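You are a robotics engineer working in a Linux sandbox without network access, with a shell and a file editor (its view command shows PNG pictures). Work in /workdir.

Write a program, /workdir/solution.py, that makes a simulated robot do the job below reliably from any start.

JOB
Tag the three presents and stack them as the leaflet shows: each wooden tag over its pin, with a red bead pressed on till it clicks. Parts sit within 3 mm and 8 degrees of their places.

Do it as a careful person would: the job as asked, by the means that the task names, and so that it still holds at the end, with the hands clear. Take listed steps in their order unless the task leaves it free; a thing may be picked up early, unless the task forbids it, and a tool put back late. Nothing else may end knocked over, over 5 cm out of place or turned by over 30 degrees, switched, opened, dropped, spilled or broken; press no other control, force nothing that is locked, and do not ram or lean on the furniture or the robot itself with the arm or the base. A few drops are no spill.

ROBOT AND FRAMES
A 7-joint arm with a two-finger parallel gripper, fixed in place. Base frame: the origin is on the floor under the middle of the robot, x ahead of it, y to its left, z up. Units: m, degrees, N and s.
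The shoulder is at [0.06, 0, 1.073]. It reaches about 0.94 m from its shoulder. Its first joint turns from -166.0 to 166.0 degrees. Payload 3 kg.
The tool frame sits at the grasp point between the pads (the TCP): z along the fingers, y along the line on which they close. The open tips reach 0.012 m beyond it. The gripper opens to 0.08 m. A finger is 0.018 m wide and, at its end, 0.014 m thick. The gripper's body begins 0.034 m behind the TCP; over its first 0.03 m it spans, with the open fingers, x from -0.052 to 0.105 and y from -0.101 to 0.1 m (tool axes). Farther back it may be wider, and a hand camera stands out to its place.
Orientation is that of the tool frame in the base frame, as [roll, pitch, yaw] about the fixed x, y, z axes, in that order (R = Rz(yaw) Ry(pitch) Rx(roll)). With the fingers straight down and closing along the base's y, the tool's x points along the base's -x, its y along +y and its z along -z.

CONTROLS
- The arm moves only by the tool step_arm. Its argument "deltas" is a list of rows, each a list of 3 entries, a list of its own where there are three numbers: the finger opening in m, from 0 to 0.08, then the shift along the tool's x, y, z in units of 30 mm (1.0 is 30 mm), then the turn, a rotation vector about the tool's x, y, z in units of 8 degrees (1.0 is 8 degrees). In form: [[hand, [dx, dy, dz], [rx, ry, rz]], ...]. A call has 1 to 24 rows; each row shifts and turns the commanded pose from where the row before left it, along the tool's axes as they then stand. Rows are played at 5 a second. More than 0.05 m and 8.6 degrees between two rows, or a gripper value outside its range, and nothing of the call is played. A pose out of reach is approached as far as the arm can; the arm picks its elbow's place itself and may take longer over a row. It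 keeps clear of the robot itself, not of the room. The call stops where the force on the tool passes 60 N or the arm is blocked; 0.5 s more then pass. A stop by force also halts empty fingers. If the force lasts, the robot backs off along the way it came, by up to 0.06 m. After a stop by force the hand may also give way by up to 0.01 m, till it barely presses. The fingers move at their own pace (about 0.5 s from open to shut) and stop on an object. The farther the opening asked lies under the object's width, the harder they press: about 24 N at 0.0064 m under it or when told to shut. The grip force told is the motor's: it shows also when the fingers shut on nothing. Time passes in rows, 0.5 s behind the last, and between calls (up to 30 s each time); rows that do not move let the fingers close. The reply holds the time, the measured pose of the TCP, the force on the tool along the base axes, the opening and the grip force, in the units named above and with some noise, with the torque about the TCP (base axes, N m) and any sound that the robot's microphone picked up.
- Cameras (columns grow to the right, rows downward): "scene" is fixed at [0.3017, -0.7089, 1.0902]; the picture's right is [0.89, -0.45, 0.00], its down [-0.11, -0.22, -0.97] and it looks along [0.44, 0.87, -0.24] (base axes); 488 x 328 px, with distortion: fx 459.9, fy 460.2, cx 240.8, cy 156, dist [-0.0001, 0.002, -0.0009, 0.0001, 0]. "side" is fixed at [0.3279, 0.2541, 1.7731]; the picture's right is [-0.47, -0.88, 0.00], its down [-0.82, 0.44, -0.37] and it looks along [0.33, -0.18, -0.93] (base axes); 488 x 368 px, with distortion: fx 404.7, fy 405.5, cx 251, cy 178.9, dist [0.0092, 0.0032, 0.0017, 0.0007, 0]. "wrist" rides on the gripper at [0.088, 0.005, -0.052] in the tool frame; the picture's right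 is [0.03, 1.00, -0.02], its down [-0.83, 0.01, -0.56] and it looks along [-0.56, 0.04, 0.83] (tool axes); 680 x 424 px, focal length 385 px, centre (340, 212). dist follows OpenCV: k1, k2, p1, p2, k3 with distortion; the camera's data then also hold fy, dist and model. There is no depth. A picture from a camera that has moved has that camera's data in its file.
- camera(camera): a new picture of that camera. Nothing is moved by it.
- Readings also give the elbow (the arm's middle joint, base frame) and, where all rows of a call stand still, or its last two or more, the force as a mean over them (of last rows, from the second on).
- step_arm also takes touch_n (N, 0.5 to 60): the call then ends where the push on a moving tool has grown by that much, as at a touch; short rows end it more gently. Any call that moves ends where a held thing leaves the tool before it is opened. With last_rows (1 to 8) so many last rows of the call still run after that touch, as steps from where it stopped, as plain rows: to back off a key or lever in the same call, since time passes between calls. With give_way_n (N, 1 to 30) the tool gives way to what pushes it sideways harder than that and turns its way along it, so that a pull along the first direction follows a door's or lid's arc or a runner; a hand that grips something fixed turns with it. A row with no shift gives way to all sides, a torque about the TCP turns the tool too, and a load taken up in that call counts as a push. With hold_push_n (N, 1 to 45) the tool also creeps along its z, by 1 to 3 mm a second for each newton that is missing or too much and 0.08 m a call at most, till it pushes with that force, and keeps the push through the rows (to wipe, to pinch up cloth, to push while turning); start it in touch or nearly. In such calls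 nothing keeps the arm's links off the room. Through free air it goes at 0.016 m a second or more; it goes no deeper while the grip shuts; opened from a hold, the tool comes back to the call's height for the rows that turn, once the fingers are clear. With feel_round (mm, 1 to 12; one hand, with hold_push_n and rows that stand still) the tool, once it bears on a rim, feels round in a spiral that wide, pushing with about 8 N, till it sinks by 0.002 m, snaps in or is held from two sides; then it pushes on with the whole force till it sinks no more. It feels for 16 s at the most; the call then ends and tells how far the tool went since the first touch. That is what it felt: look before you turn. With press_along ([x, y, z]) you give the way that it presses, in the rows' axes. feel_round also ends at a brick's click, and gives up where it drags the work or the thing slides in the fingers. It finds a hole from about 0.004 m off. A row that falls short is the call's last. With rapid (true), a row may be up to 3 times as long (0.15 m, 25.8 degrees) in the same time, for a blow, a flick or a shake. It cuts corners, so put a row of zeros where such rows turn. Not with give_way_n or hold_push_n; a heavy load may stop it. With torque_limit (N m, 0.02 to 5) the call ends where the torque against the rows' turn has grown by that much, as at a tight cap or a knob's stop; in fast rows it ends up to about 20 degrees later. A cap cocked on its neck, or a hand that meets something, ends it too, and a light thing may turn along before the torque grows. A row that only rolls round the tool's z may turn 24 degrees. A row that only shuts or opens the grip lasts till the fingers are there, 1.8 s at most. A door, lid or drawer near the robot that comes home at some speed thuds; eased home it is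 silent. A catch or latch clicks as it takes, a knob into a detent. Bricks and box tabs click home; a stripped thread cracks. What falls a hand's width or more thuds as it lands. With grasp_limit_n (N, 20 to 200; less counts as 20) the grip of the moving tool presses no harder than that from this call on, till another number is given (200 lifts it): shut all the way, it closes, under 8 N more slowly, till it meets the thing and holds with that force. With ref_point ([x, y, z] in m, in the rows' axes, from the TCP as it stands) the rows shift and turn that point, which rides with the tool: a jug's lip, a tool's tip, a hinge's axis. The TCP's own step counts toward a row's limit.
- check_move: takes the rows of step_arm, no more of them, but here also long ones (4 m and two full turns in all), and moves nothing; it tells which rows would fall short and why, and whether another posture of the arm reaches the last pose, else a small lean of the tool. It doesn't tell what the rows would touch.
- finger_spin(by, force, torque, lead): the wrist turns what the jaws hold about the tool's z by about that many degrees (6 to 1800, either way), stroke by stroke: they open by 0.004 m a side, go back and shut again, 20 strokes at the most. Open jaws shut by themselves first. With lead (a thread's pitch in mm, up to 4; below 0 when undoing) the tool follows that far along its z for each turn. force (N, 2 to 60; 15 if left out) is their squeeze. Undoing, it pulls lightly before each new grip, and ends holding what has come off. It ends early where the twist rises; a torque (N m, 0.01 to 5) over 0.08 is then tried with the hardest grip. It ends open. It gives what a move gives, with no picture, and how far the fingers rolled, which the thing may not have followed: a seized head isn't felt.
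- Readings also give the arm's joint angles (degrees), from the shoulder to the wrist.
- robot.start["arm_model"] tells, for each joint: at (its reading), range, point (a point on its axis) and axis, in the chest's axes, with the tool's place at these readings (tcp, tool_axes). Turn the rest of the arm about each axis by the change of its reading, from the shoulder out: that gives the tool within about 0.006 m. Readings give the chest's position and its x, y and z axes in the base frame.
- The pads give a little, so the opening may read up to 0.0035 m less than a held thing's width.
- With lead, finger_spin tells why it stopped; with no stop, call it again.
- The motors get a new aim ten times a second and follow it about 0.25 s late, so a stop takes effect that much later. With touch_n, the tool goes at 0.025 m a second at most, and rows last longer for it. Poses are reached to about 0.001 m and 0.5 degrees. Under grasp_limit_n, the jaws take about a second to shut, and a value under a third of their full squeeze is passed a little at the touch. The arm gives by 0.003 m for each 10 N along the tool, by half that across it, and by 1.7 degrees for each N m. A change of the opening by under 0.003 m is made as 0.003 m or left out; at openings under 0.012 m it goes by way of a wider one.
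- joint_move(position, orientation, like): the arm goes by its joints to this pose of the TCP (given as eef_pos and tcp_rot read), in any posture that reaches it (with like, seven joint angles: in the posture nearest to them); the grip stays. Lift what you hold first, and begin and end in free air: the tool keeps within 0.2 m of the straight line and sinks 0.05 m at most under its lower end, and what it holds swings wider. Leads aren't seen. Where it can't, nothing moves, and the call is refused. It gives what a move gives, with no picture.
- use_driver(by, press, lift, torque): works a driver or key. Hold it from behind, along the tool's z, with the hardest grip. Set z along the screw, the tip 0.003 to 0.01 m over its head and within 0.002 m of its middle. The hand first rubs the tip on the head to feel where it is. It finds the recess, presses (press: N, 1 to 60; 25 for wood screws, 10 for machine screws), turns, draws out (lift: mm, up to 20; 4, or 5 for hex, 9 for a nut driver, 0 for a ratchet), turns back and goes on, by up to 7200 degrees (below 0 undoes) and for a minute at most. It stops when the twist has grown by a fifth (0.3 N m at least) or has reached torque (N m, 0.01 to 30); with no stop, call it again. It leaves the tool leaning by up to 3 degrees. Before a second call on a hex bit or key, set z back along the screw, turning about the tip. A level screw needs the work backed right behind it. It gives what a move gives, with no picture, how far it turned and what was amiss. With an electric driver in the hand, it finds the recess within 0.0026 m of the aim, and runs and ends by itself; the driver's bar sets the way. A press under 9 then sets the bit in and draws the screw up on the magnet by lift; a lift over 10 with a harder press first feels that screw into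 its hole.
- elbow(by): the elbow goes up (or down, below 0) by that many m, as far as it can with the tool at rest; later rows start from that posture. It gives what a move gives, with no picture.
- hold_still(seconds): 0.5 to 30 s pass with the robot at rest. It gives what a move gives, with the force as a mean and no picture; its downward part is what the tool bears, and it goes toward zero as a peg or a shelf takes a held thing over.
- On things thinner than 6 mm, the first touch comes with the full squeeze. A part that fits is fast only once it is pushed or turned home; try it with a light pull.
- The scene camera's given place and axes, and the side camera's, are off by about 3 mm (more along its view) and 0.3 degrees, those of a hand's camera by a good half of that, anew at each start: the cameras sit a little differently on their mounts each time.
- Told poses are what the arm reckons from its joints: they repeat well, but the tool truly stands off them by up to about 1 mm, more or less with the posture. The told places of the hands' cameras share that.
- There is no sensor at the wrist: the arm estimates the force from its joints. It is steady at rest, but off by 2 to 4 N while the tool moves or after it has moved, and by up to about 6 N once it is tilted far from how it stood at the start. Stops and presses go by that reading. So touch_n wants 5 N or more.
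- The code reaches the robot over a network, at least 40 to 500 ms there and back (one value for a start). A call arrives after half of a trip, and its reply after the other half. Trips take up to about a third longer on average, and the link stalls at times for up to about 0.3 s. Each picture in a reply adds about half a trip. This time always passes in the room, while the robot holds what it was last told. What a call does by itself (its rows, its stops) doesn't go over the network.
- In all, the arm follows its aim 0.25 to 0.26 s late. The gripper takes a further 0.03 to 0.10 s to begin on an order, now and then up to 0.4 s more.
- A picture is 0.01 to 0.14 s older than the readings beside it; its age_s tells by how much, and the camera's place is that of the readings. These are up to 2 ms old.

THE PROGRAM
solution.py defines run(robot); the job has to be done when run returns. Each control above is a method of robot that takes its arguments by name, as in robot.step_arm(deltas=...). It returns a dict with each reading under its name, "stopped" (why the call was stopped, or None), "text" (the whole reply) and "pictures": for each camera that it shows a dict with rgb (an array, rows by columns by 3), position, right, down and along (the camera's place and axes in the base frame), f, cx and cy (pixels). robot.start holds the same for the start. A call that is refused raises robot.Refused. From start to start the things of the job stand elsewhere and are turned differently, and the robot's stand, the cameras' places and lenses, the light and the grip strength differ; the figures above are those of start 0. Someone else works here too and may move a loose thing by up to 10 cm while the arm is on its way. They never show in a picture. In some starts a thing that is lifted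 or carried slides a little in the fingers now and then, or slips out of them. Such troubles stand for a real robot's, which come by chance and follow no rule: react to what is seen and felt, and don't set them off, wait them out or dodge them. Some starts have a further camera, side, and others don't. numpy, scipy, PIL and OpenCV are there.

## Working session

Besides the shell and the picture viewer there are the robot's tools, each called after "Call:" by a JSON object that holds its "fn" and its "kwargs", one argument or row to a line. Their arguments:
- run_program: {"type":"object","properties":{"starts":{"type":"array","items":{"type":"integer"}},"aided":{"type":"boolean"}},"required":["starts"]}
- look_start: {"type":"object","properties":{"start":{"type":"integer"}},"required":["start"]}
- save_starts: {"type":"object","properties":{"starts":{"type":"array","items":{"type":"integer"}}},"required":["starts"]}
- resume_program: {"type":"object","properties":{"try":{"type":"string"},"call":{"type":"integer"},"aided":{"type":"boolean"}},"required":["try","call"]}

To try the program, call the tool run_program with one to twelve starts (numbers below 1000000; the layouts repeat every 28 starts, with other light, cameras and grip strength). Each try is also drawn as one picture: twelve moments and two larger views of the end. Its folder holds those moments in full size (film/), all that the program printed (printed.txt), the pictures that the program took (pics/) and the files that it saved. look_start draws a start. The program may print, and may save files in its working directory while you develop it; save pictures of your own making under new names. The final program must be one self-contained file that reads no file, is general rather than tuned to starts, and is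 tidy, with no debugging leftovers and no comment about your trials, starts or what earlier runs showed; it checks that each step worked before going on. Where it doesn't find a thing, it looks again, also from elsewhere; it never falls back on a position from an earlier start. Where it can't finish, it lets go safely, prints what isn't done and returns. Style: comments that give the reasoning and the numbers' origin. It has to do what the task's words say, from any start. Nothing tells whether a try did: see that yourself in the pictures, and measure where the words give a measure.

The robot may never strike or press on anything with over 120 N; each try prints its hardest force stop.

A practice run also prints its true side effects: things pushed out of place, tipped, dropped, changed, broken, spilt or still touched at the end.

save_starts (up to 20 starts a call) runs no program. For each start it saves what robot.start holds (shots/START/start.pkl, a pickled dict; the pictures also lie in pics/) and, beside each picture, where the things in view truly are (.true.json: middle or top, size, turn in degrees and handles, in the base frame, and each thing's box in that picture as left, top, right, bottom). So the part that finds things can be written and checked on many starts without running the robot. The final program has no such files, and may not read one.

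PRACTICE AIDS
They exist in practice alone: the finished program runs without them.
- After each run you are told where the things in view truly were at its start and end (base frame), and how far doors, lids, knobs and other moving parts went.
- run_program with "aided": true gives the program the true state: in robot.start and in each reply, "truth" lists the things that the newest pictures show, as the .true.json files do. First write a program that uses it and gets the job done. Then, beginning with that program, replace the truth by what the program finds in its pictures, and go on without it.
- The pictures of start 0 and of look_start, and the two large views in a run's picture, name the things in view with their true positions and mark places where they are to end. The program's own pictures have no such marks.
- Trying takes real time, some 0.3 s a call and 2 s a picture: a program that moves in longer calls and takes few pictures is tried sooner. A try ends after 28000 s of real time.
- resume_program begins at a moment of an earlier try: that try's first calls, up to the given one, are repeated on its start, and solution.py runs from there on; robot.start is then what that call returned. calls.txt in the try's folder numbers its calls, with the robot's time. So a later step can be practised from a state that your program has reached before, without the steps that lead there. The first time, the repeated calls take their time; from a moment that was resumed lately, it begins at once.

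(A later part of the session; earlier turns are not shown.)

```bash
cd /workdir/dev && cut -c1-170 p/20_outlines.py | head -60; cat p/30_vision.py
```

```text
# ---------------------------------------------------------------- the tags' outlines
# Traced from close pictures, upright as on the leaflet: x y pairs in 0.1 mm from the middle of
# the hole. The outer loop comes first, then the cut-outs; the wood is always on the left.

REINDEER_OUTLINE = """
    43 -538 55 -536 70 -528 95 -503 106 -481 119 -432 119 -406 116 -384 104 -353 102 -336 101
    -316 110 -263 111 -233 104 -204 96 -157 96 -125 100 -116 107 -110 135 -103 151 -93 162 -83
    180 -53 189 -10 188 -2 179 -3 126 -16 111 -23 80 -44 67 -42 64 -35 122 -5 196 30 244 59 267
    80 279 97 293 128 295 167 290 193 279 225 269 232 260 229 262 217 277 187 277 162 274 137
    268 120 261 111 254 109 249 115 252 138 250 156 240 195 219 229 210 239 202 240 196 236 196
    228 211 212 223 187 229 164 232 148 232 122 228 98 220 80 210 73 207 73 204 77 201 113 182
    165 165 188 157 189 152 185 153 178 166 156 178 120 185 87 183 68 179 56 170 45 163 42 155
    40 150 44 147 76 141 99 134 114 129 118 125 118 120 114 121 107 129 87 129 45 122 29 107 18
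    72 5 65 4 60 14 61 34 56 61 45 81 35 87 28 82 36 59 35 46 30 39 2 47 -14 46 -32 40 -37 43
    -35 66 -37 71 -45 73 -50 69 -56 60 -61 31 -65 25 -80 37 -88 49 -93 60 -96 79 -95 94 -90 112
    -71 149 -70 158 -75 164 -83 163 -93 152 -106 130 -114 99 -118 58 -125 61 -152 89 -164 114
    -172 139 -174 174 -171 208 -161 250 -160 265 -166 270 -172 270 -181 258 -189 218 -191 198
    -192 146 -179 90 -185 88 -201 99 -212 113 -216 127 -218 153 -202 196 -203 205 -211 208 -222
    199 -235 149 -240 147 -254 170 -260 197 -260 219 -267 222 -270 217 -270 209 -263 169 -252
    135 -242 116 -230 100 -200 68 -161 48 -154 42 -155 20 -152 2 -142 -31 -135 -44 -116 -67 -97
    -74 -85 -85 -85 -97 -96 -109 -138 -138 -142 -154 -142 -165 -137 -175 -119 -200 -104 -205 -75
    -207 -67 -216 -69 -231 -78 -267 -97 -304 -120 -329 -153 -349 -170 -369 -173 -387 -173 -410
    -170 -427 -159 -457 -137 -487 -114 -507 -96 -519 -67 -533 -42 -541 -7 -546 34 -543; -17 -14
    -20 -6 -22 6 -13 18 -6 21 5 21 18 15 21 6 22 -1 14 -18 -1 -23"""
NUTCRACKER_OUTLINE = """
    86 -839 93 -830 95 -812 92 -799 85 -789 73 -786 52 -786 46 -779 55 -773 79 -774 82 -771 81
    -732 84 -701 75 -679 76 -653 82 -592 89 -582 103 -575 107 -569 111 -549 128 -529 134 -514
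    134 -483 138 -438 133 -329 141 -314 141 -301 135 -278 123 -268 56 -265 52 -260 51 -254 54
    -245 61 -238 58 -220 71 -208 76 -198 68 -171 69 -159 75 -150 70 -136 77 -55 68 -42 37 -39 33
    -37 34 -33 45 -16 47 -2 44 15 33 34 25 39 15 44 -9 47 -33 37 -45 17 -47 7 -47 -12 -35 -36
    -42 -38 -56 -38 -69 -41 -78 -50 -72 -139 -79 -151 -70 -164 -77 -197 -71 -208 -59 -220 -63
    -236 -53 -254 -53 -264 -58 -266 -129 -267 -140 -274 -144 -285 -146 -309 -136 -332 -140 -423
    -136 -474 -137 -514 -129 -533 -111 -555 -104 -578 -89 -583 -84 -592 -76 -676 -83 -700 -80
    -770 -75 -773 -49 -772 -43 -777 -47 -784 -77 -784 -85 -787 -92 -793 -95 -809 -90 -825 -76
    -840 -62 -846 -40 -844 -29 -837 -20 -829 -13 -813 -8 -790 -8 -737 0 -729 5 -732 10 -742 11
    -785 14 -802 21 -820 35 -833 50 -842 72 -846; -73 -406 -65 -400 -50 -403 -34 -401 24 -403 52
    -399 48 -394 37 -393 -24 -389 -62 -394 -73 -387 -74 -381 -73 -373 -63 -368 -48 -371 -20 -371
    30 -374 58 -368 65 -371 73 -379 70 -390 62 -397 71 -406 72 -416 66 -424 61 -426 28 -422 -30
    -419 -59 -426 -68 -422 -73 -415; 44 -577 36 -569 18 -500 18 -492 44 -481 67 -479 72 -482 77
    -491 90 -533 99 -556 100 -566 90 -577 84 -580 61 -583; -99 -565 -95 -548 -73 -482 -62 -480
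    -20 -490 -19 -497 -31 -552 -39 -572 -45 -578 -64 -581 -97 -571; -11 -683 -17 -662 -12 -628
    -13 -573 -7 -561 2 -559 9 -565 13 -577 12 -630 15 -670 10 -685 4 -690 -2 -690; -73 -344 -64
    -338 25 -342 61 -338 67 -341 73 -349 72 -360 60 -366 28 -362 -34 -361 -50 -365 -63 -366 -71
    -359 -74 -352; -17 -457 -8 -451 15 -453 20 -462 34 -453 68 -447 78 -446 83 -453 81 -460 75
    -467 42 -480 30 -478 21 -471 19 -480 15 -484 -6 -483 -14 -481 -19 -471; -15 -23 -24 -12 -27
    -2 -26 9 -19 19 -7 26 13 25 24 15 26 1 26 -10 16 -22 8 -26 -8 -26; -44 -259 -40 -256 -30
    -256 -33 -250 -32 -245 -21 -236 -13 -232 -4 -234 16 -234 32 -246 29 -251 23 -253 -21 -256
    -22 -259 -15 -270 -17 -275 -20 -278 -37 -277 -46 -270; -18 -139 -18 -123 -30 -111 -24 -106
    -12 -104 -6 -91 -2 -88 9 -101 25 -105 16 -119 19 -138 14 -139 -1 -136 -16 -143; -27 -477 -68
    -472 -78 -464 -80 -453 -72 -444 -61 -445 -30 -453 -25 -459 -25 -474"""
CANDY_OUTLINE = """
    40 -705 54 -692 59 -681 60 -661 59 -641 52 -621 53 -614 26 -492 28 -469 34 -466 39 -469 93
    -528 97 -515 98 -485 104 -476 116 -474 164 -475 171 -471 150 -456 114 -439 107 -433 127 -401
    135 -370 139 -346 139 -314 125 -269 154 -258 169 -242 180 -214 185 -168 184 -150 176 -118
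    162 -90 146 -69 131 -54 104 -36 89 -30 50 -20 48 -17 50 7 39 31 20 45 9 47 -9 47 -26 41 -43
    27 -48 13 -49 -1 -46 -18 -35 -31 -34 -35 -66 -66 -82 -91 -97 -127 -104 -158 -105 -208 -95
    -277 -101 -281 -140 -284 -165 -296 -179 -313 -187 -331 -190 -354 -190 -371 -186 -399 -171
    -438 -149 -471 -130 -484 -133 -494 -137 -498 -140 -508 -168 -568 -166 -572 -156 -569 -127
    -549 -111 -547 -100 -557 -89 -577 -81 -582 -73 -558 -66 -516 -60 -511 -55 -512 -49 -519 -43
    -559 -35 -597 -19 -684 -10 -696 -2 -703 11 -708 22 -709; -13 -260 -18 -239 -24 -197 -25 -165
# ---------------------------------------------------------------- the parts

class Part:
    """A thing of the job: the edges by which it is known, and where it was last seen.

    Its measures are nominal mm, of which each is `mm` metres long in this kit.
    An edge sample has a point, a tangent and a direction across the edge. If it
    is `signed`, the colour mix `channel` falls in that direction; else any
    contrast will do. `faces` are the two normals that decide whether it shows.
    """
    base = None                 # the part that it is to sit on
    seat = np.zeros(3)          # where on that
    placed = False              # whether it has been seen there
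    SLACK = 20, 20, 20, 10, 10, 10      # how freely a fit may shift (mm) and turn it
    SURE_SCORE = 0.85           # from this share of matched edges on, no better fit is sought
    MIN_COUNT = 20              # so many edge samples show that it is where it was expected
    CANDIDATES = 4              # how many likely places a search examines
    PLAIN = False               # whether `channel` falls across all its edges, seen blurred
    OTHER_RESTS = []            # the turns from upright with which it may lie after a fall
    TURNS = [(0, 0, 0)]         # the ways in which it may be turned when it is put in place

    def __init__(self, name, low, high, channel):
        self.name = name
        self.low, self.high = np.array(low, float), np.array(high, float)
        self.channel = np.array(channel, np.float32)
        self.mm = 0.96 * MM     # kits come a few percent under nominal; this is measured later
        self.frame = None
        self.samples = []

    def add_edge(self, a, b, across, faces, signed, spacing, radius=0.0):
        count = max(1, round(norm(b - a) / spacing))
        for share in (np.arange(count) + 0.5) / count:
            self.samples.append((a + (b - a) * share, unit(b - a), across, *faces, signed, radius))

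    def add_loop(self, corners, spacing):
        corners = np.c_[corners, np.zeros(len(corners))]
        for a, b in zip(corners, np.roll(corners, -1, 0)):
            self.add_edge(a, b, unit(np.cross(b - a, UP)), (UP, UP), True, spacing)

    def finish(self, inset, outset):
        (self.points, self.tangents, self.across, self.face_a, self.face_b,
         self.signed, self.radius) = (np.array(column) for column in zip(*self.samples))
        self.patches = -inset, outset       # how far across its edges colours are sampled

    def edges(self, eye):
        """Point, tangent, way across and signedness of the edges seen from `eye`."""
        sight = unit(eye - self.points)
        a, b = (sight * self.face_a).sum(1), (sight * self.face_b).sum(1)
        # Marks need a face that isn't seen edge-on; a rounded edge counts only as outline.
        shown = np.where(self.signed, a > 0.25, a * b < 0)
        out = unit(np.cross(self.tangents, sight))
        out *= np.sign((out * self.across).sum(1))[:, None]
        points = self.points + out * self.radius[:, None]
        return points[shown], self.tangents[shown], self.across[shown], self.signed[shown]

    @staticmethod
    def likeness(profile):
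        """A weight for each place in the lines of colours that are sampled across its edges."""
        return 1

    def at(self, points):
        return apply(self.frame, np.asarray(points) * self.mm)

    def middle(self):
        return self.at((self.low + self.high) / 2)

    def body(self):
        return Block(self.frame, self.low * self.mm, self.high * self.mm)

    def blocks(self):
        return [self.body()]

    def goal(self, turn=(0, 0, 0)):
        return self.base.frame @ pose(self.seat * self.mm, rot(turn))

    def goals(self):
        return [self.goal(turn) for turn in self.TURNS]

    def error(self, point=(0, 0, 0)):
        """How far a point of it is from its goal: sideways, in height, and the part's angle."""
        shift = apply(inv(self.goal()), self.at(point)) - np.multiply(point, self.mm)
        return np.array([norm(shift[:2]), abs(shift[2]), apart(self.goal(), self.frame)[1]])

    def in_place(self, lenience=1.0):
        return all(self.error((self.low + self.high) / 2) < np.array(self.TOLERANCE) * lenience)


class Present(Part):
    """A box with a pin where its two ribbons cross; its origin is the middle of its top."""
    HEIGHT, ROUNDING, PIN_HEIGHT, RIBBON = 45.0, 2.2, 12.6, 7.6
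    STEP, YAWS, MIN_SCORE = 2.2 * MM, range(0, 360, 4), 0.62
    TOLERANCE = 1.6 * MM, 2 * MM, 2.5
    OTHER_RESTS = [(0, 90, 0), (0, -90, 0), (90, 0, 0), (-90, 0, 0)]

    def __init__(self, name, size, pin, channel, colours_fit):
        half = np.array([size[0], size[1], self.HEIGHT]) / 2
        middle = -UP * half[2]
        super().__init__(name, middle - half, middle + half, channel)
        self.pin = np.array([*pin, 0.0])
        self.colours_fit = colours_fit
        axes = np.eye(3)
        for i, j, si, sj in itertools.product(range(3), range(3), (-1, 1), (-1, 1)):
            if i == j:
                continue
            k = 3 - i - j
            face, side, run = si * axes[i], sj * axes[j], axes[k] * (half[k] - 2)
            if i < j:
                core = middle + face * (half[i] - self.ROUNDING) + side * (half[j] - self.ROUNDING)
                self.add_edge(core - run, core + run, unit(face + side), (face, side),
                              False, 3.0, self.ROUNDING)
            if j < 2 and face[2] >= 0:
                ribbon = self.RIBBON if i == 2 else self.RIBBON - 0.5
                line = middle + face * (half[i] + 0.1) + axes[j] * pin[j] + side * ribbon / 2
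                stretches = [(-run, run)]
                if i == 2:
                    gap = self.RIBBON / 2 + 1
                    stretches = [(-run, axes[k] * (pin[k] - gap)), (axes[k] * (pin[k] + gap), run)]
                for a, b in stretches:
                    self.add_edge(line + a, line + b, side, (face, face), True, 2.0)
        for side in np.array([(0.8, 0.6, 0), (-0.8, -0.6, 0)]):
            self.add_edge(self.pin + 2 * UP, self.pin + 10 * UP, side, (UP, -UP), False, 2.0, 1.4)
        self.finish(4, 5)

    def blocks(self):
        low, high = self.pin - (2, 2, 0), self.pin + (2, 2, self.PIN_HEIGHT)
        return [self.body(), Block(self.frame, low * self.mm, high * self.mm)]

    def grasps(self):
        # With the tips 20 mm deep, the shanks stay above a neighbour of the same height.
        return [grasp for along in (0, -20, 20, -40, 40)
                for grasp in grasps_at(np.array([0, along, -20]) * MM, 2 * self.high[0] * self.mm,
                                       (-90, 90), (10, 20, 30, 40), abs(along) / 25, rolls=(7, 14))]

    def pin_grasps(self, height=1.5, width=3):
        return list(grasps_at(self.pin * self.mm + UP * height * MM, width * self.mm,
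                              range(0, 360, 15), (15, 25, 35, 45), 8.0, kind="pin"))


class Tag(Part):
    """A flat cut-out; its origin is the middle of its hole, on the upper face."""
    THICKNESS = 3.1
    PLAIN = True
    OTHER_RESTS = [(0, 180, 0)]
    STEP, YAWS, MIN_SCORE, SURE_SCORE = 1.1 * MM, range(0, 360, 4), 0.72, 0.95
    TOLERANCE = 1.9 * MM, 2 * MM, 4.5       # the hole has 1 mm of play round the pin,
    # with which it also goes on a little askew.
    TURNS = [(0, 0, 0), (5, 0, 0), (-5, 0, 0), (0, 3, 0), (0, -3, 0), (0, 6, 0), (0, -6, 0)]

    def __init__(self, name, outlines, handles):
        loops = [np.array(loop.split(), float).reshape(-1, 2) / 10 for loop in outlines.split(";")]
        super().__init__(name, [*loops[0].min(0), -self.THICKNESS], [*loops[0].max(0), 0],
                         (1.0, 0.0, -0.6))
        self.handles = []       # middle and width of what an 18 mm pad meets at each handle's y
        for y in handles:
            x = loops[0][np.abs(loops[0][:, 1] - y) < 9.5, 0]
            self.handles.append((np.array([(x.min() + x.max()) / 2, y, -self.THICKNESS]), np.ptp(x)))
        for loop in loops:
            self.add_loop(loop, 1.0)
        self.finish(0.8, 1.5)

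    def edges(self, eye):
        # The cut sides are burnt black, so a side that faces the eye is always darker than
        # the top. Behind the other edges there may be anything.
        points = self.points - UP * self.THICKNESS * (eye[2] < 0)
        return points, self.tangents, self.across, (unit(eye - points) * self.across).sum(1) > 0.1

    def grasps(self):
        # The camera goes on the hole's side, so that it sees hole and pin together.
        grasps = []
        for rank, (point, width) in enumerate(self.handles):
            point, width = point * self.mm, width * self.mm
            grasps += grasps_at(point - UP * 3 * MM, width, (-90,), (10, 20, 30), rank / 5,
                                shifts=(2, 4, 6))
            grasps += grasps_at(point + UP * 0.6 * MM, width, (-90,), (5, 10), 3 + rank / 5,
                                kind="flat")
        return grasps

    @staticmethod
    def colours_fit(wood, _):
        return wood[0] > 1.1 * wood[2]


class Bead(Part):
    """A ball with a flat, bored foot; its origin is the ball's centre."""
    RADIUS, FOOT = 9.0, 7.2
    PLAIN = True
    CLICK_WAY = 1.5             # it slides freely on its pin but for this last stretch
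    STEP, YAWS, MIN_SCORE, SURE_SCORE = 1.8 * MM, [0], 0.62, 0.9
    MIN_COUNT, CANDIDATES = 12, 12      # the fingers leave a short arc, and much else is round
    TOLERANCE = 4 * MM, 3 * MM, 360     # if not on its pin, it lies a radius or more away
    TURNS = [(0, 0, yaw) for yaw in range(0, 360, 30)]
    SLACK = 20, 20, 1, 0.001, 0.001, 0.001      # its outline tells little of its distance

    def __init__(self):
        r = self.RADIUS
        super().__init__("red bead", (-r, -r, -self.FOOT), (r, r, r), (0.3, -1.0, 0.0))
        angles = np.linspace(0, 2 * np.pi, 60, endpoint=False)
        self.circle = np.c_[np.cos(angles), np.sin(angles)]
        self.patches = -3, 6
        self.clicked = False

    def edges(self, eye):
        sight = unit(eye)
        first = unit(np.cross(sight, (0.6, 0.8, 0.0)))
        out = self.circle @ np.array([first, np.cross(sight, first)])
        sine = self.RADIUS / norm(eye)
        rim = self.RADIUS * (out * np.sqrt(max(1 - sine ** 2, 0)) + sight * sine)
        return rim, np.cross(sight, out), out, np.zeros(len(out), bool)

    @staticmethod
    def likeness(profile):
        # It may be lighter or darker than what is behind it, but it is always redder. The cap
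        # on the ratio keeps its own shading from counting.
        redness = np.log(np.minimum((profile[..., 0] + 7) / (profile[..., 1] + 7), 2.85))
        return -35 * ndimage.gaussian_filter1d(redness, 1.4, axis=1, order=1, mode="nearest") - 0.5

    def grasps(self):
        # The higher grasp clears a tag that lies beside it.
        return [grasp for height, cost in ((2, 0), (4, 2))
                for grasp in grasps_at(UP * (height * MM - self.FOOT * self.mm),
                                       2 * self.RADIUS * self.mm, range(0, 360, 30), (15, 30, 40), cost)]

    @staticmethod
    def colours_fit(ball, _):
        return ball[0] > 1.65 * ball[1]


class Board(Part):
    """The grey work board, darker than the table; its origin is the middle of its top."""
    STEP, YAWS = 6 * MM, range(-90, 90, 2)
    # What stands on it, as middle (x, y), size (x, y) and height, from pictures of the kit:
    # three blocks for the tags and three studs for the beads.
    FITTINGS = ((336, 60, 18, 50, 8), (251, 60, 12, 50, 8), (176.5, 60, 18, 50, 8),
                (321, -65, 4, 4, 6), (255, -65, 4, 4, 6), (190, -65, 4, 4, 6))

    def __init__(self):
        super().__init__("board", (-380, -145, -9), (380, 145, 0), (-0.5, -0.3, -0.2))
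        self.add_loop(np.array([(-1, -1), (1, -1), (1, 1), (-1, 1)]) * self.high[:2], 6.0)
        self.finish(15, 15)

    def fittings(self):
        return [Block(self.frame @ pose(np.array([x, y, 0]) * self.mm),
                      *np.array([(-a / 2, -b / 2, 0), (a / 2, b / 2, height)]) * self.mm)
                for x, y, a, b, height in self.FITTINGS]

    @staticmethod
    def colours_fit(board, table):
        return table.sum() > board.sum()


def make_kit():
    """The parts, with their sizes and places as the leaflet's view from above shows them."""
    brown = Present("brown present", (250, 150), (-78, 18), (0.7, -1.0, 0.3),
                    lambda ribbon, paper: ribbon[0] > 1.4 * ribbon[1] and paper[0] > paper[2])
    green = Present("green present", (54, 130), (0, 44), (0.4, 0.3, 0.3),
                    lambda ribbon, paper: ribbon[0] > 1.3 * paper[0] and paper[1] > paper[0])
    starry = Present("starry present", (54, 115), (0, 37), (-0.4, -0.3, -0.3),
                     lambda ribbon, paper: paper[0] > 1.3 * ribbon[0] and ribbon[1] > ribbon[0])
    for present, x in ((green, 3), (starry, 90)):
        present.base, present.seat = brown, np.array([x, 0, Present.HEIGHT])
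    # A tag's handles lie where its sides are near parallel and have no notch to catch a pad.
    tags = [Tag("reindeer tag", REINDEER_OUTLINE, (-41, -36, -46)),
            Tag("nutcracker tag", NUTCRACKER_OUTLINE, (-40, -32, -48, -13)),
            Tag("candy cane tag", CANDY_OUTLINE, (-15, -12))]
    tags[1].OTHER_RESTS = []    # the nutcracker is the same from behind
    presents = [brown, green, starry]
    beads = [Bead() for _ in presents]
    for present, tag, bead in zip(presents, tags, beads):
        tag.base, tag.seat = present, present.pin + UP * Tag.THICKNESS
        bead.base, bead.seat = present, tag.seat + UP * Bead.FOOT
    return presents, tags, beads
```

```bash
cd /workdir/dev && cat p/40_view.py p/50_arm.py
```

```text
# ---------------------------------------------------------------- pictures

GAMMA = 2.2


class Optics:
    """What holds for all wrist pictures of one run."""

    def __init__(self):
        self.correction = np.eye(4)     # from the camera's told pose to its true one


class View:
    """A picture of the wrist camera, with where camera and fingers were."""

    def __init__(self, picture, tool, opening, optics):
        self.rgb = np.asarray(picture["rgb"])
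        axes = np.c_[picture["right"], picture["down"], picture["along"]]
        self.told = pose(picture["position"], Rotation.from_matrix(axes).as_matrix())
        self.f = float(picture["f"])
        self.centre = np.array([picture["cx"], picture["cy"]]) - 0.5    # as a pixel index
        self.size = np.array(self.rgb.shape[1::-1])
        self.tool, self.optics = tool, optics
        self.arm_error = np.zeros(3)
        self.in_the_way = finger_blocks(tool, opening, grow=3)

    @property
    def camera(self):
        return shifted(self.told @ self.optics.correction, self.arm_error)

    def project(self, points):
        local = apply(inv(self.camera), points)
        return self.f * local[..., :2] / np.maximum(local[..., 2:], 1e-4) + self.centre

    def shows(self, points, blocks=()):
        pixels, eye = self.project(points), self.camera[:3, 3]
        shown = ((pixels > 4) & (pixels < self.size - 5)).all(-1)
        for block in (*self.in_the_way, *blocks):
            shown &= ~block.hides(eye, points)
        return shown

    def colours(self, pixels):
        rows_columns = np.moveaxis(pixels[..., ::-1], -1, 0)
        planes = [ndimage.map_coordinates(self.rgb[..., k], rows_columns, np.float32,
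                                          order=1, mode="nearest") for k in range(3)]
        return np.stack(planes, -1)


def match_edges(view, part, frame, reach, blocks):
    """Look for each of the part's edges within `reach` pixels across it.

    Gives, for all edges in sight: where they are in space, how many pixels they move
    for each m of shift, how far off they were found, if they were, and which of the
    part's axes they run along.
    """
    camera = view.camera
    points, tangents, across, signed = part.edges(apply(inv(frame), camera[:3, 3]) / part.mm)
    points = apply(frame, points * part.mm)
    shown = view.shows(points, blocks)
    points, signed, axis = points[shown], signed[shown], np.abs(tangents[shown]).argmax(1)
    tangents, across = tangents[shown] @ frame[:3, :3].T, across[shown] @ frame[:3, :3].T
    pixels = view.project(points)
    along = unit(view.project(points + tangents * 1e-4) - pixels)
    normal = along[:, ::-1] * (1, -1)
    normal *= np.sign((normal * (view.project(points + across * 1e-4) - pixels)).sum(1))[:, None]

    steps = np.arange(-reach - 2.0, reach + 2.01, 0.5)
    line = pixels[:, None] + normal[:, None] * steps[:, None]
    profile = sum(view.colours(line + along[:, None] * k) for k in (-1, 0, 1)) / 3
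    # Blur mixes light, not grey values: with the gamma left in, edges shift to their dark side.
    grey = profile.max(1).mean(1)[:, None] + 3
    light = (profile / grey[..., None]) ** GAMMA * grey[..., None] / GAMMA
    slope = 2 * ndimage.gaussian_filter1d(light, 1.4, axis=1, order=1, mode="nearest")
    strength = np.where(signed[:, None], -slope @ part.channel, norm(slope) / np.sqrt(3))
    strength *= part.likeness(profile)
    before, middle, after = strength[:, :-2], strength[:, 1:-1], strength[:, 2:]
    # The threshold lies over the grain and over the soft shadows of the hand.
    floor = 1.0 + 0.01 * grey
    peaks = np.where((middle >= before) & (middle > after) & (middle > floor), middle, 0)
    merit = np.sqrt(peaks) * np.exp(-0.5 * (steps[1:-1] / reach) ** 2)
    best = np.arange(len(points)), merit.argmax(1)
    bend = np.minimum(before[best] - 2 * middle[best] + after[best], -1e-6)
    offset = steps[1:-1][best[1]] + 0.25 * (before[best] - after[best]) / bend
    found = merit[best] > 0

    local = apply(inv(camera), points)
    pull = np.c_[normal, -(normal * local[:, :2]).sum(1) / local[:, 2]] * view.f / local[:, 2:]
    telling = found | (grey[:, 0] > 25)         # in black shadow, a missing edge says nothing
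    return [each[telling] for each in
            (points, pull @ camera[:3, :3].T, np.where(found, offset, 0), found, axis)]


class Fit:
    """A fitted pose, from `seen` edge samples along each axis of which `matched` match."""

    def __init__(self, frame, matched, seen):
        self.frame, self.count = frame, seen.sum()
        self.evidence = 3 * matched.sum() - 2 * seen.sum()      # a miss counts as two matches
        # A box that has slid along itself still matches its long edges: the worst axis counts.
        self.score = min((matched / np.maximum(seen, 1))[seen >= min(12, seen.max())])


def fit_part(views, part, frame, slack, reaches=(8, 5, 3, 2, 2), blocks=(), calibrate=False):
    """Fit a part's pose to its edges in the views, by robust Gauss-Newton steps.

    `slack` tells how far the pose may differ from `frame` (three shifts in mm and
    three turns in degrees, base axes). With `calibrate`, the camera's mounting and
    the part's size are fitted too, and each view may be off by the arm's own error.
    """
    optics, prior = views[0].optics, frame
    spread = np.r_[np.array(slack[:3]) * MM, slack[3:]]
    if calibrate:
        # The robot's data: mounting off by 2 mm (more along the view) and 0.2 degrees;
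        # tool poses off by up to 1 mm, though much alike nearby. Sizes differ by some percent.
        spread = np.r_[spread, 0.05, np.array([2, 2, 3]) * MM, [0.2] * 3,
                       [0.15 * MM] * 3 * len(views)]
    for reach in reaches:
        normal, gradient = np.diag(spread ** -2.0), np.zeros(len(spread))
        gradient[:6] = np.r_[prior[:3, 3] - frame[:3, 3], rot_vector(prior @ inv(frame))]
        if calibrate:
            gradient[7:] = -np.r_[optics.correction[:3, 3], rot_vector(optics.correction),
                                  np.ravel([view.arm_error for view in views])]
        gradient /= spread ** 2
        matched, seen = np.zeros(3), np.zeros(3)
        for k, view in enumerate(views):
            points, pull, offset, found, axis = match_edges(view, part, frame, reach, blocks)
            arm = points - frame[:3, 3]
            rows = np.zeros((len(points), len(spread)))
            rows[:, :6] = np.c_[pull, np.radians(np.cross(arm, pull))]
            if calibrate:
                axes, eye = view.camera[:3, :3], view.camera[:3, 3]
                rows[:, 6:13] = np.c_[(pull * arm).sum(1), -pull @ axes,
                                      -np.radians(np.cross(points - eye, pull)) @ axes]
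                rows[:, 13 + 3 * k:16 + 3 * k] = -pull
            weight = found / (1 + (offset / (0.3 * reach + 0.3)) ** 2) ** 2
            normal += rows.T @ (rows * weight[:, None])
            gradient += rows.T @ (offset * weight)
            close = np.abs(offset) < 1.1 + 0.4 * MM * norm(pull)    # grain, and the model's error
            matched += np.bincount(axis, found & close, 3)
            seen += np.bincount(axis, minlength=3)
        step = np.linalg.solve(normal, gradient)
        frame = pose(frame[:3, 3] + step[:3], rot(step[3:6]) @ frame[:3, :3])
        if calibrate:
            part.mm *= 1 + step[6]
            optics.correction = optics.correction @ pose(step[7:10], rot(step[10:13]))
            for view, shift in zip(views, step[13:].reshape(-1, 3)):
                view.arm_error = view.arm_error + shift
    return Fit(frame, matched, seen)


def pattern_colours(view, part, frame, blocks):
    """The colours on the two sides of the part's signed edges; None if those are hidden."""
    marks, _, across, signed = part.edges(apply(inv(frame), view.camera[:3, 3]) / part.mm)
    patches = [apply(frame, (marks + across * offset)[signed | part.PLAIN] * part.mm)
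               for offset in part.patches]
    sides = [view.colours(view.project(points))[view.shows(points, blocks)] for points in patches]
    return [np.median(side, 0) for side in sides] if min(map(len, sides)) >= 8 else None


def edge_field(picture, channel, blur):
    """Which way a colour mix falls at each pixel, as x + iy; of length near 1 at any clear
    edge, so that shadows and exposure don't count."""
    mix = picture @ channel / (ndimage.gaussian_filter(picture.mean(2), 2 * blur) + 15)
    slope = blur * (ndimage.gaussian_filter(mix, blur, order=(0, 1))
                    + 1j * ndimage.gaussian_filter(mix, blur, order=(1, 0)))
    return -slope / (np.abs(slope) + 0.03)


def poses_near(view, part, frame):
    """The poses within about 15 mm and 25 degrees of `frame` that best suit the picture.

    Matching each edge to its nearest goes wrong on a fretted outline from 2 mm off. So poses
    are drawn at random round the best so far, ever closer, in an ever sharper picture.
    """
    points, tangents, across, signed = part.edges(apply(inv(frame), view.camera[:3, 3]) / part.mm)
    chosen = np.flatnonzero(view.shows(apply(frame, points * part.mm)))
    if len(chosen) < 10:
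        return []
    chosen = chosen[::len(chosen) // 120 + 1]
    signed = signed[chosen] | part.PLAIN
    marks = apply(frame, np.array([points, points + tangents, points + across])[:, chosen] * part.mm)
    here, ahead, beyond = view.project(marks) @ (1, 1j)
    quarter_turn = 1j * np.sign(((beyond - here) * np.conj(ahead - here)).imag)
    centre = marks[0].mean(0)
    pixel = norm(centre - view.camera[:3, 3]) / view.f
    random, best = np.random.default_rng(0), np.zeros((1, 6))
    for stage, blur in enumerate(np.array([3, 2, 1.5, 1.2, 1, 0.7, 0.5]) * MM):
        spread = np.minimum(part.SLACK, np.repeat((7, 12), 3)) * np.repeat((MM, 1), 3) * 0.6 ** stage
        changes = np.vstack([best, random.choice(best, 2000) + random.normal(0, spread, (2000, 6))])
        turns = Rotation.from_rotvec(-changes[:, 3:], degrees=True).as_matrix()
        here, ahead = view.project((marks[:2, None] - centre) @ turns + centre + changes[:, None, :3])
        column, row = np.moveaxis(np.clip(np.rint(here), 0, view.size - 1).astype(int), -1, 0)
        agreement = (edge_field(view.rgb, part.channel, max(0.8, blur / pixel))[row, column]
                     * np.conj(unit(ahead - here) @ (1, 1j) * quarter_turn)).real
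        score = np.where(signed, agreement, np.abs(agreement)).mean(1)
        best = changes[np.argsort(-score)[:30]]
    return [pose(centre + change[:3], rot(change[3:])) @ pose(-centre) @ frame for change in best[:3]]


def search_part(views, part, ground, reach, blocks=(), rest=(0, 0, 0)):
    """The likeliest poses of a part that lies on a plane, within `reach` (x, y) of its origin.

    The pictures are redrawn as seen from above and correlated with the part's edges.
    Several views agree only on what does lie in the plane, not on the leaflet's drawings.
    """
    lying = pose(rotation=rot(rest))
    lying[2, 3] = -apply(lying, [part.low, part.high])[:, 2].min() * part.mm
    marks, _, across, signed = part.edges(lying[2, :3] * 1e4)
    marks, signed = apply(lying, marks * part.mm), signed | part.PLAIN
    across = unit(across @ lying[:2, :3].T) @ (1, 1j)
    height, marks = np.median(marks[:, 2]), marks[:, :2] @ (1, 1j) / part.STEP
    sizes = [fft.next_fast_len(int(2 * (r / part.STEP + np.abs(marks).max())) + 2) for r in reach]
    x, y = np.meshgrid(*((np.arange(size) - size // 2) * part.STEP for size in sizes))
    points = apply(ground, np.stack([x, y, np.full_like(x, height)], -1))
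    field, cover = 0, 0
    for view in views:
        valid = cv2.resize(view.shows(points[::4, ::4], blocks).astype(np.uint8), sizes)
        field += valid * edge_field(view.colours(view.project(points)), part.channel, 1)
        cover += valid
    field = (field / np.maximum(cover, 1)).astype(np.complex64)
    # Squared, a direction loses its sign. Unsigned edges help out where signed ones are few.
    kinds = [(signed, 1)] + [(~signed, 2)] * int(signed.mean() < 0.45)
    spectra = [fft.fft2(field ** power) for _, power in kinds]
    best, best_yaw = np.zeros(x.shape, np.float32), np.zeros(x.shape)
    for yaw in part.YAWS:
        turn, product = np.exp(1j * np.radians(yaw)), 0
        for (chosen, power), spectrum in zip(kinds, spectra):
            cells = np.round(marks[chosen] * turn)
            pattern = np.zeros(x.shape, np.complex64)
            np.add.at(pattern, (cells.imag.astype(int), cells.real.astype(int)),
                      (across[chosen] * turn) ** power)
            product += spectrum * np.conj(fft.fft2(pattern))
        score = fft.ifft2(product).real / len(marks)
        best_yaw[score > best] = yaw
        best = np.maximum(best, score)
    best *= (np.abs(x) <= reach[0]) & (np.abs(y) <= reach[1])
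    peaks = np.argwhere((best == ndimage.maximum_filter(best, 7)) & (best > 0.05))
    peaks = sorted(map(tuple, peaks), key=lambda cell: -best[cell])[:part.CANDIDATES]
    return [ground @ level_pose((x[cell], y[cell], 0), best_yaw[cell]) @ lying for cell in peaks]


# ---------------------------------------------------------------- the arm

class Arm:
    """Moves to absolute poses. The robot's rows add to its last aim, so that is tracked."""

    def __init__(self, robot):
        self.robot = robot
        self.optics = Optics()
        self.opening = WIDE
        self.clicks = 0
        self.read(robot.start)
        self.aim = self.tool
        first = View(robot.start["pictures"]["wrist"], self.tool, WIDE, self.optics)
        self.mount = inv(self.tool) @ first.told

    def read(self, reply):
        self.tool = pose(reply["eef_pos"],
                         Rotation.from_euler("xyz", reply["tcp_rot"], degrees=True).as_matrix())
        self.joints = reply["joint angles"]
        self.width = reply["gripper_width"]
        self.force = np.array(reply.get("mean force", reply["force"]))
        self.clicks += any(word in str(reply.get("heard")) for word in ("snap", "click"))

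    def move(self, *targets, stride=0.04, rest=0, **options):
        """Go straight through the poses, `stride` m a row; tells why it stopped, if it did."""
        rows = []
        for target in targets:
            start = self.aim
            way, turn = target[:3, 3] - start[:3, 3], rot_vector(inv(start) @ target)
            count = int(max(norm(way) / stride, norm(turn) / 8)) + 1
            for k in range(count):
                step = way / count @ start[:3, :3] @ rot(turn * k / count)
                rows.append([self.opening, (step / 0.03).tolist(), (turn / count / 8).tolist()])
            self.aim = target
        rows += [[self.opening, [0, 0, 0], [0, 0, 0]]] * rest
        for first in range(0, len(rows), 24):
            reply = self.robot.step_arm(deltas=rows[first:first + 24], **options)
            self.read(reply)
            if reply["stopped"]:
                self.aim = self.tool
                return reply["stopped"]
        return None

    def rise(self, height):
        return self.move(shifted(self.aim, UP * height), stride=0.015)

    def sink(self, depth, stride=4 * MM, force=8):
        """Go down till `depth` or a touch. The force reading drifts by up to 4 N on the way."""
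        return self.move(shifted(self.aim, -UP * depth), stride=stride, touch_n=force)

    def settle(self, target, aside, point=(0, 0, 0), above=1.5 * MM):
        """Bring a point of the tool frame to within `aside` and `above` of where it is at `target`.

        The joints stick until they are about 1 mm off, so each correction takes a new run-up.
        """
        run_up = 2.5 * MM * (UP + np.cross(UP, outward(target[:3, 3])))
        self.aim, aim = self.tool, target
        for step in range(6):
            stopped = self.move(*[shifted(aim, run_up)] * 2, aim, stride=0.01, rest=1)
            error = apply(target, point) - apply(self.tool, point)
            trace("settle", step, error * 1e3)
            if stopped or max(norm(error[:2]) - aside, abs(error[2]) - above) < step * 0.06 * MM:
                break
            aim = shifted(aim, 0.8 * error)
        self.aim = self.tool
        return stopped

    def lift_elbow(self):
        """Over many moves the elbow wanders to one side, which costs reach and steadiness."""
        if abs(self.joints[2]) > 20 and abs(twist_of(self.tool) - TWIST_MIDDLE) < 145:
            self.read(self.robot.elbow(by=0.2))
            self.aim = self.tool

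    def grip(self, opening):
        self.opening = float(np.clip(opening, 0, WIDE))
        self.move(rest=2)

    def look(self):
        picture = self.robot.camera(camera="wrist")["pictures"]["wrist"]
        return View(picture, self.tool, self.width, self.optics)

    def sweep(self, target):
        """Poses on an arc round the base to `target`; the hand never turns across its stop."""
        now = twist_of(self.tool, -self.joints[6])
        then = twist_of(target, now)
        # Swinging the elbow lets the hand go some degrees past 180 from the middle of its
        # range, which saves a whole turn for a small correction.
        if abs(then - now) > 25 or abs(then - TWIST_MIDDLE) > 188:
            then = twist_of(target)
        start, end = ([azimuth(tool[:3, 3]), radius_of(tool[:3, 3]), tool[2, 3], twist,
                       *lean_of(tool)] for tool, twist in ((self.tool, now), (target, then)))
        change = np.subtract(end, start)
        way = norm([np.radians(change[0]) * max(start[1], end[1]), *change[1:3]])
        turn = norm([change[0] + change[3], *change[4:]])
        count = int(max(way / 0.036, turn / 7.5)) + 2
        return [hand_pose(polar(*k[:3]), k[0] + k[3], k[4:]) for k in np.linspace(start, end, count)]

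    def view_pose(self, point, distance, heading):
        """An upright pose with `point` in the middle of what the fingers leave of the picture."""
        tool = hand_pose((0, 0, 0), heading)
        tool = shifted(tool, point - apply(tool @ self.mount, np.array([0, -0.08, 1]) * distance))
        while spare_reach(tool) < 0.02 and radius_of(tool[:3, 3]) > 0.5:
            tool = shifted(tool, -0.01 * outward(tool[:3, 3]))
        return shifted(tool, outward(tool[:3, 3]) * max(0, 0.33 - radius_of(tool[:3, 3])))
```

```bash
cd /workdir/dev && cat p/60_scene.py
```

```text
# ---------------------------------------------------------------- the scene

class Scene:
    """What is known of the things on the table, and what follows from it for the hand."""

    def __init__(self):
        self.presents, self.tags, self.beads = make_kit()
        self.parts = self.presents + self.tags + self.beads     # in the leaflet's order
        self.brown = self.presents[0]
        self.board = Board()
        self.margin = 5 * MM        # what the hand's body keeps from things beside it

    def load_of(self, part):
        """The part and all that sits on it."""
        riders = [rider for rider in self.parts if rider.base is part and rider.placed]
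        return [part] + [each for rider in riders for each in self.load_of(rider)]

    def update(self, part, frame):
        for rider in self.load_of(part)[1:]:
            rider.frame = frame @ inv(part.frame) @ rider.frame
        part.frame = frame

    def blocks(self, but=()):
        return [block for part in self.parts if part.frame is not None and part not in but
                for block in part.blocks()]

    def obstacles(self, but=()):
        if self.board.frame is None:
            return self.blocks(but)
        table = Block(self.board.frame, (-2, -2, -0.1), (2, 2, self.board.low[2] * self.board.mm))
        return [table, self.board.body(), *self.board.fittings(), *self.blocks(but)]

    def levels_near(self, part, point, reach):
        """The heights of the tops that show from above round `point`."""
        ticks = np.linspace(-reach, reach, 13)
        grid = point + np.array(list(itertools.product(ticks, ticks, [0])))
        tops = [np.where(block.beside(grid) < 0, block.top, 0)
                for block in self.obstacles(self.load_of(part))]
        return np.unique(np.max(tops, 0))

    # ------------------------------------------------------------ seeing

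    def best_fit(self, part, view, guesses, credit=lambda frame: 1):
        fits = []
        for guess in guesses:
            # What sits on the part hides the same edges wherever the part is.
            known = part.frame
            self.update(part, guess)
            blocks = self.blocks([part])
            self.update(part, known)
            # A pose that may tilt from the first can go astray; one that may not can get stuck.
            untilted = fit_part([view], part, guess, np.multiply(part.SLACK, (1, 1, 1, 1e-3, 1e-3, 1)),
                                (8, 6, 4, 3), blocks).frame
            fit = max((fit_part([view], part, start, part.SLACK, reaches, blocks) for start, reaches
                       in ((untilted, (3, 3, 2, 2)), (guess, (12, 8, 8, 5, 5, 3, 3, 2)))),
                      key=lambda fit: fit.evidence)
            colours = pattern_colours(view, part, fit.frame, blocks)
            # Edges alone are believed only where the part was expected.
            own = guess is known or (colours and part.colours_fit(*colours))
            trace(part.name, "fit", fit.score, fit.count, fit.frame, own, colours and np.int32(colours).tolist()) if (fit.score < .85 or not own or fit.count < 20 if guess is known else fit.score > .7) else 0
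            enough = fit.count >= (part.MIN_COUNT if guess is known else 36)
            if own and enough and fit.score >= part.MIN_SCORE and credit(fit.frame):
                fits.append(fit)
        return max(fits, key=lambda fit: (credit(fit.frame), fit.evidence), default=None)

    def credit(self, frame):
        """How likely a find is to be real. The leaflet stands aslant, 8 cm behind the board."""
        if self.board.frame is not None and self.board.body().beside(frame[:3, 3]) < 0.04:
            return 2
        return int(tilt_of(frame) < 15)

    def search(self, part, view, centre, reach, levels, rests=((0, 0, 0),)):
        """The best fit of a part that lies on one of the levels, in one of the ways given."""
        guesses = []
        for level, rest in itertools.product(levels, rests):
            guesses += search_part([view], part, level_pose((*centre[:2], level), azimuth(centre)),
                                   (reach, reach), self.blocks(self.load_of(part)), rest)
        return self.best_fit(part, view, guesses, self.credit)

    def measure(self, part, view, in_hand=False):
        """Update a part that is within 2 cm of where it should be; tells whether it is."""
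        fit = self.best_fit(part, view, [part.frame])
        if fit is None or fit.score < part.SURE_SCORE:
            fit = self.best_fit(part, view, [part.frame, *poses_near(view, part, part.frame)])
        if fit is not None:
            self.update(part, fit.frame if in_hand else self.at_rest(part, view, fit))
            trace(part.name, "is", fit.score, fit.count, part.frame)
        return fit is not None

    def confirm(self, part, view):
        """Measure a part; if it is mostly hidden, see that nothing speaks for its having moved."""
        return self.measure(part, view) or 0 <= sum(
            fit_part([view], each, each.frame, (1, 1, 1, 0.001, 0.001, 0.1), (5, 3, 2),
                     self.blocks([each])).evidence for each in self.load_of(part))

    def at_rest(self, part, view, fit):
        """Sharpen a fit by what is known of things at rest, as far as the picture bears it out.

        One picture tells little about a part's height or the last degrees of its tilt, and a
        small piece of a part tells little about its turn.
        """
        blocks = self.blocks([part])
        frame, slack = levelled(fit.frame), np.minimum(part.SLACK, (5, 5, 2, 0.001, 0.001, 5))
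        level = fit_part([view], part, frame, slack, (5, 3, 2), blocks)
        unmoved = fit_part([view], part, part.frame, np.minimum(slack, (1, 1, 0.2, 1, 1, 0.05)),
                           (4, 3, 2), blocks)
        if isinstance(part, Bead):
            frame = fit.frame
        elif (apart(part.frame, levelled(part.frame))[1] < 0.01
              and unmoved.evidence > fit.evidence - 6 - 0.15 * fit.count):
            frame, slack = levelled(unmoved.frame), np.minimum(slack, (1, 1, 0.001, 1, 1, 0.001))
        elif apart(frame, fit.frame)[1] > 2.5 and level.evidence < fit.evidence - 6 - 0.05 * fit.count:
            return fit.frame
        position, height = frame[:3, 3], frame[2, 3]
        *aside, above = position - part.goal()[:3, 3] if part.base else (1, 1, 1)
        if isinstance(part, Bead):
            heights = self.levels_near(part, position, 2 * MM) + Bead.FOOT * part.mm
            if norm(aside) < 5 * MM:
                heights = [part.goal()[2, 3] + (not part.clicked) * Bead.CLICK_WAY * part.mm]
            height, slack[2] = min(heights, key=lambda z: abs(z - position[2])), 0.001
        elif norm(aside) < 6 * MM and abs(above) < 3.5 * MM:
            height, slack[2] = part.goal()[2, 3], 0.001
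        ray = position - view.camera[:3, 3]
        frame = shifted(frame, ray * (height - position[2]) / ray[2])
        return fit_part([view], part, frame, slack, (3, 2, 2), blocks).frame

    # ------------------------------------------------------------ planning

    def trespass(self, tool):
        """How far the hand reaches out of the work area, where unknown things may stand."""
        if self.board.frame is None:
            return 0.0
        points = apply(tool, np.array([(0, -100, -40), (0, 100, -40), (110, 0, -50)]) * MM)
        outside = [block.beside(points) - 0.06 for block in self.blocks()]
        return max(0.0, np.min([self.board.body().beside(points) - 0.04, *outside], 0).max())

    def room_under(self, tool, openings, part):
        """How far the hand could sink while its fingers are round `part`, at all these openings."""
        fingers = np.vstack([finger_points(opening) for opening in openings])
        others = self.obstacles(self.load_of(part))
        wrist = wrist_of(tool)[None] - UP * 0.07        # the arm is about 12 cm thick there
        return min(clearance(apply(tool, fingers), others, 1.5 * MM),
                   clearance(apply(tool, HAND_POINTS), others, self.margin) - 1 * MM,
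                   clearance(wrist, others, 0.06))

    def effort(self, tool, openings, part, may_stay_up=0.0):
        """The cost of a pose for taking or leaving a part; infinite if it can't be had."""
        twist = abs(twist_of(tool) - TWIST_MIDDLE)
        # Beyond the wrist's range the elbow has to swing, which costs reach.
        spare = spare_reach(tool) - (12 if twist > 155 else 6) * MM
        if spare < 0:
            return np.inf
        lacking = max(0.0, -self.room_under(tool, openings, part))
        if lacking > may_stay_up:
            return np.inf
        return (twist / 400 + max(0, twist - 140) / 20 + max(0, 1 - spare / 0.015)
                + self.trespass(tool) / 0.02 + (lacking / (4.5 * MM)) ** 3)

    def leaving_effort(self, part, goal, held, width):
        # A tag that is threaded on its pin may slide down the rest of the way.
        may_stay_up = (8 if isinstance(part, Tag) else 1) * MM
        return self.effort(goal @ held, [width + RELEASE], part, may_stay_up) + tilt_of(goal) / 3

    def best_grasp(self, part, grasps, goals=None, limit=np.inf):
        """The cheapest grasp with which the part can be taken, and left at one of the goals."""
        best, least = None, limit
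        own = [block for each in self.load_of(part) for block in each.blocks()]
        for grasp in sorted(grasps, key=lambda grasp: grasp.cost):
            if grasp.cost >= least:
                break
            tool = part.frame @ grasp.pose
            if spare_reach(tool) < 0 or clearance(apply(tool, HAND_POINTS), own, 5 * MM) < 1 * MM:
                continue
            cost = grasp.cost + self.effort(tool, (grasp.opening, grasp.width), part,
                                            1.5 * MM if grasp.kind == "flat" else 0)
            if goals and cost < least:
                cost += min(self.leaving_effort(part, goal, grasp.held, grasp.width) for goal in goals)
            if cost < least:
                best, least = grasp._replace(cost=cost), cost
        return best

    @contextlib.contextmanager
    def at_turn_of(self, part):
        """For planning ahead, with room to spare: all that comes before `part` is in its place."""
        frames, margin = [each.frame for each in self.parts], self.margin
        for each in self.parts[1:self.parts.index(part)]:
            each.frame = each.goal()
        self.margin = 2 * margin
        yield
        self.margin = margin
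        for each, frame in zip(self.parts, frames):
            each.frame = frame

    def hemmed_in(self, part, frame, limit):
        """Whether a part that lies at `frame` costs more than `limit` once its turn has come."""
        with self.at_turn_of(part):
            self.update(part, frame)
            return self.best_grasp(part, part.grasps(), part.goals(), limit) is None

    def free_place(self, part, held, width):
        """The nearest pose on the board where a held part can be left and easily taken again."""
        board, others = self.board.body(), self.blocks(self.load_of(part)) + self.board.fittings()
        outline = Block(np.eye(4), part.low * part.mm, part.high * part.mm).surface(0.015)
        places = []
        for x, y, turn in itertools.product(range(-340, 341, 20), range(-120, 121, 20),
                                            (0, -25, 25, -50, 50)):
            place = level_pose(self.board.at((x, y, -part.low[2])), yaw_of(part.frame) + turn)
            if 0.4 < radius_of(place[:3, 3]) < 0.76:
                places.append((apart(place, part.frame)[0] + abs(turn) * MM, place))
        places = [place for _, place in sorted(places, key=lambda entry: entry[0])
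                  if board.beside(apply(place, outline)).max() < -5 * MM
                  and clearance(apply(place, outline), others, 0.03) > 0]
        for limit, place in itertools.product((4.5, 7, np.inf), places[:300:2]):
            if (self.leaving_effort(part, place, held, width) < limit
                    and (limit == np.inf or not self.hemmed_in(part, place, limit))):
                return place
        return None

    def room_wanted(self, parts):
        """Where the hand has to be to take those of the parts that the stack is in the way of."""
        points, stack = [np.zeros((0, 3))], self.brown.frame
        for part in parts:
            if self.brown.body().beside(part.middle()) > 0:
                hampered = self.best_grasp(part, part.grasps())
                self.update(self.brown, shifted(stack, -UP))
                free = self.best_grasp(part, part.grasps())
                self.update(self.brown, stack)
                if free and (hampered is None or hampered.cost > free.cost + 4):
                    hand = np.vstack([HAND_POINTS, finger_points(free.opening)])
                    points.append(apply(part.frame @ free.pose, hand))
        return np.vstack(points)

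    def awkwardness(self, frame, wanted):
        """By how much the brown present, if at `frame`, is out of the place for work (else < 0).

        Tags and beads go on with an upright hand, which reaches 0.79 m; pressing on a pin that
        overhangs the board would tip the stack; and the `wanted` points have to be free.
        """
        pins = np.array([present.seat + present.pin for present in self.presents])
        handles = pins + [tag.handles[0][0] for tag in self.tags]
        spots = apply(frame, np.vstack([pins, handles]) * self.brown.mm)
        wanted = apply(self.brown.frame @ inv(frame), wanted)
        gaps = [block.beside(wanted[wanted[:, 2] < block.top + 2 * MM]).min(initial=np.inf)
                for part in self.load_of(self.brown) for block in part.blocks()]
        return max(radius_of(spots).max() - 0.79, self.board.body().beside(spots[:3]).max() + 0.01,
                   6 * MM - min(gaps))

    def best_pull(self, wanted):
        """The shortest free way to draw the brown present by its pin into a place for work."""
        brown, board = self.brown, self.board.body()
        others = self.blocks(self.load_of(brown)) + self.board.fittings()
        outline = apply(inv(brown.frame), brown.body().surface(0.015))
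        # Other things stand from about 5 cm beyond the board's edge.
        overhang = max(0.03, board.beside(apply(brown.frame, outline)).max())
        pulls = []
        for direction in range(0, 360, 15):
            step, frame, overlap = rot(UP * direction) @ (5 * MM, 0, 0), brown.frame, 0.0
            for count in range(1, 37):
                # A dragged box turns like one whose friction acts at its corners.
                pin = apply(frame, brown.pin * brown.mm)
                lever = pin - frame[:3, 3]
                turn = np.cross(lever, step) / (norm(brown.high * brown.mm) ** 2 + lever @ lever)
                frame = pose(pin + step, rot(np.degrees(turn))) @ pose(-pin) @ frame
                points = apply(frame, outline)
                overlap += sum(max(0, 5 * MM - block.beside(points).min()) for block in others)
                overlap += max(0, board.beside(points).max() - overhang)
                left = max(0.0, self.awkwardness(frame, wanted) + 0.012)
                pulls.append((count * 5 * MM + 3 * overlap + 10 * left, count * step))
        return min(pulls, key=lambda entry: entry[0])[1]
```

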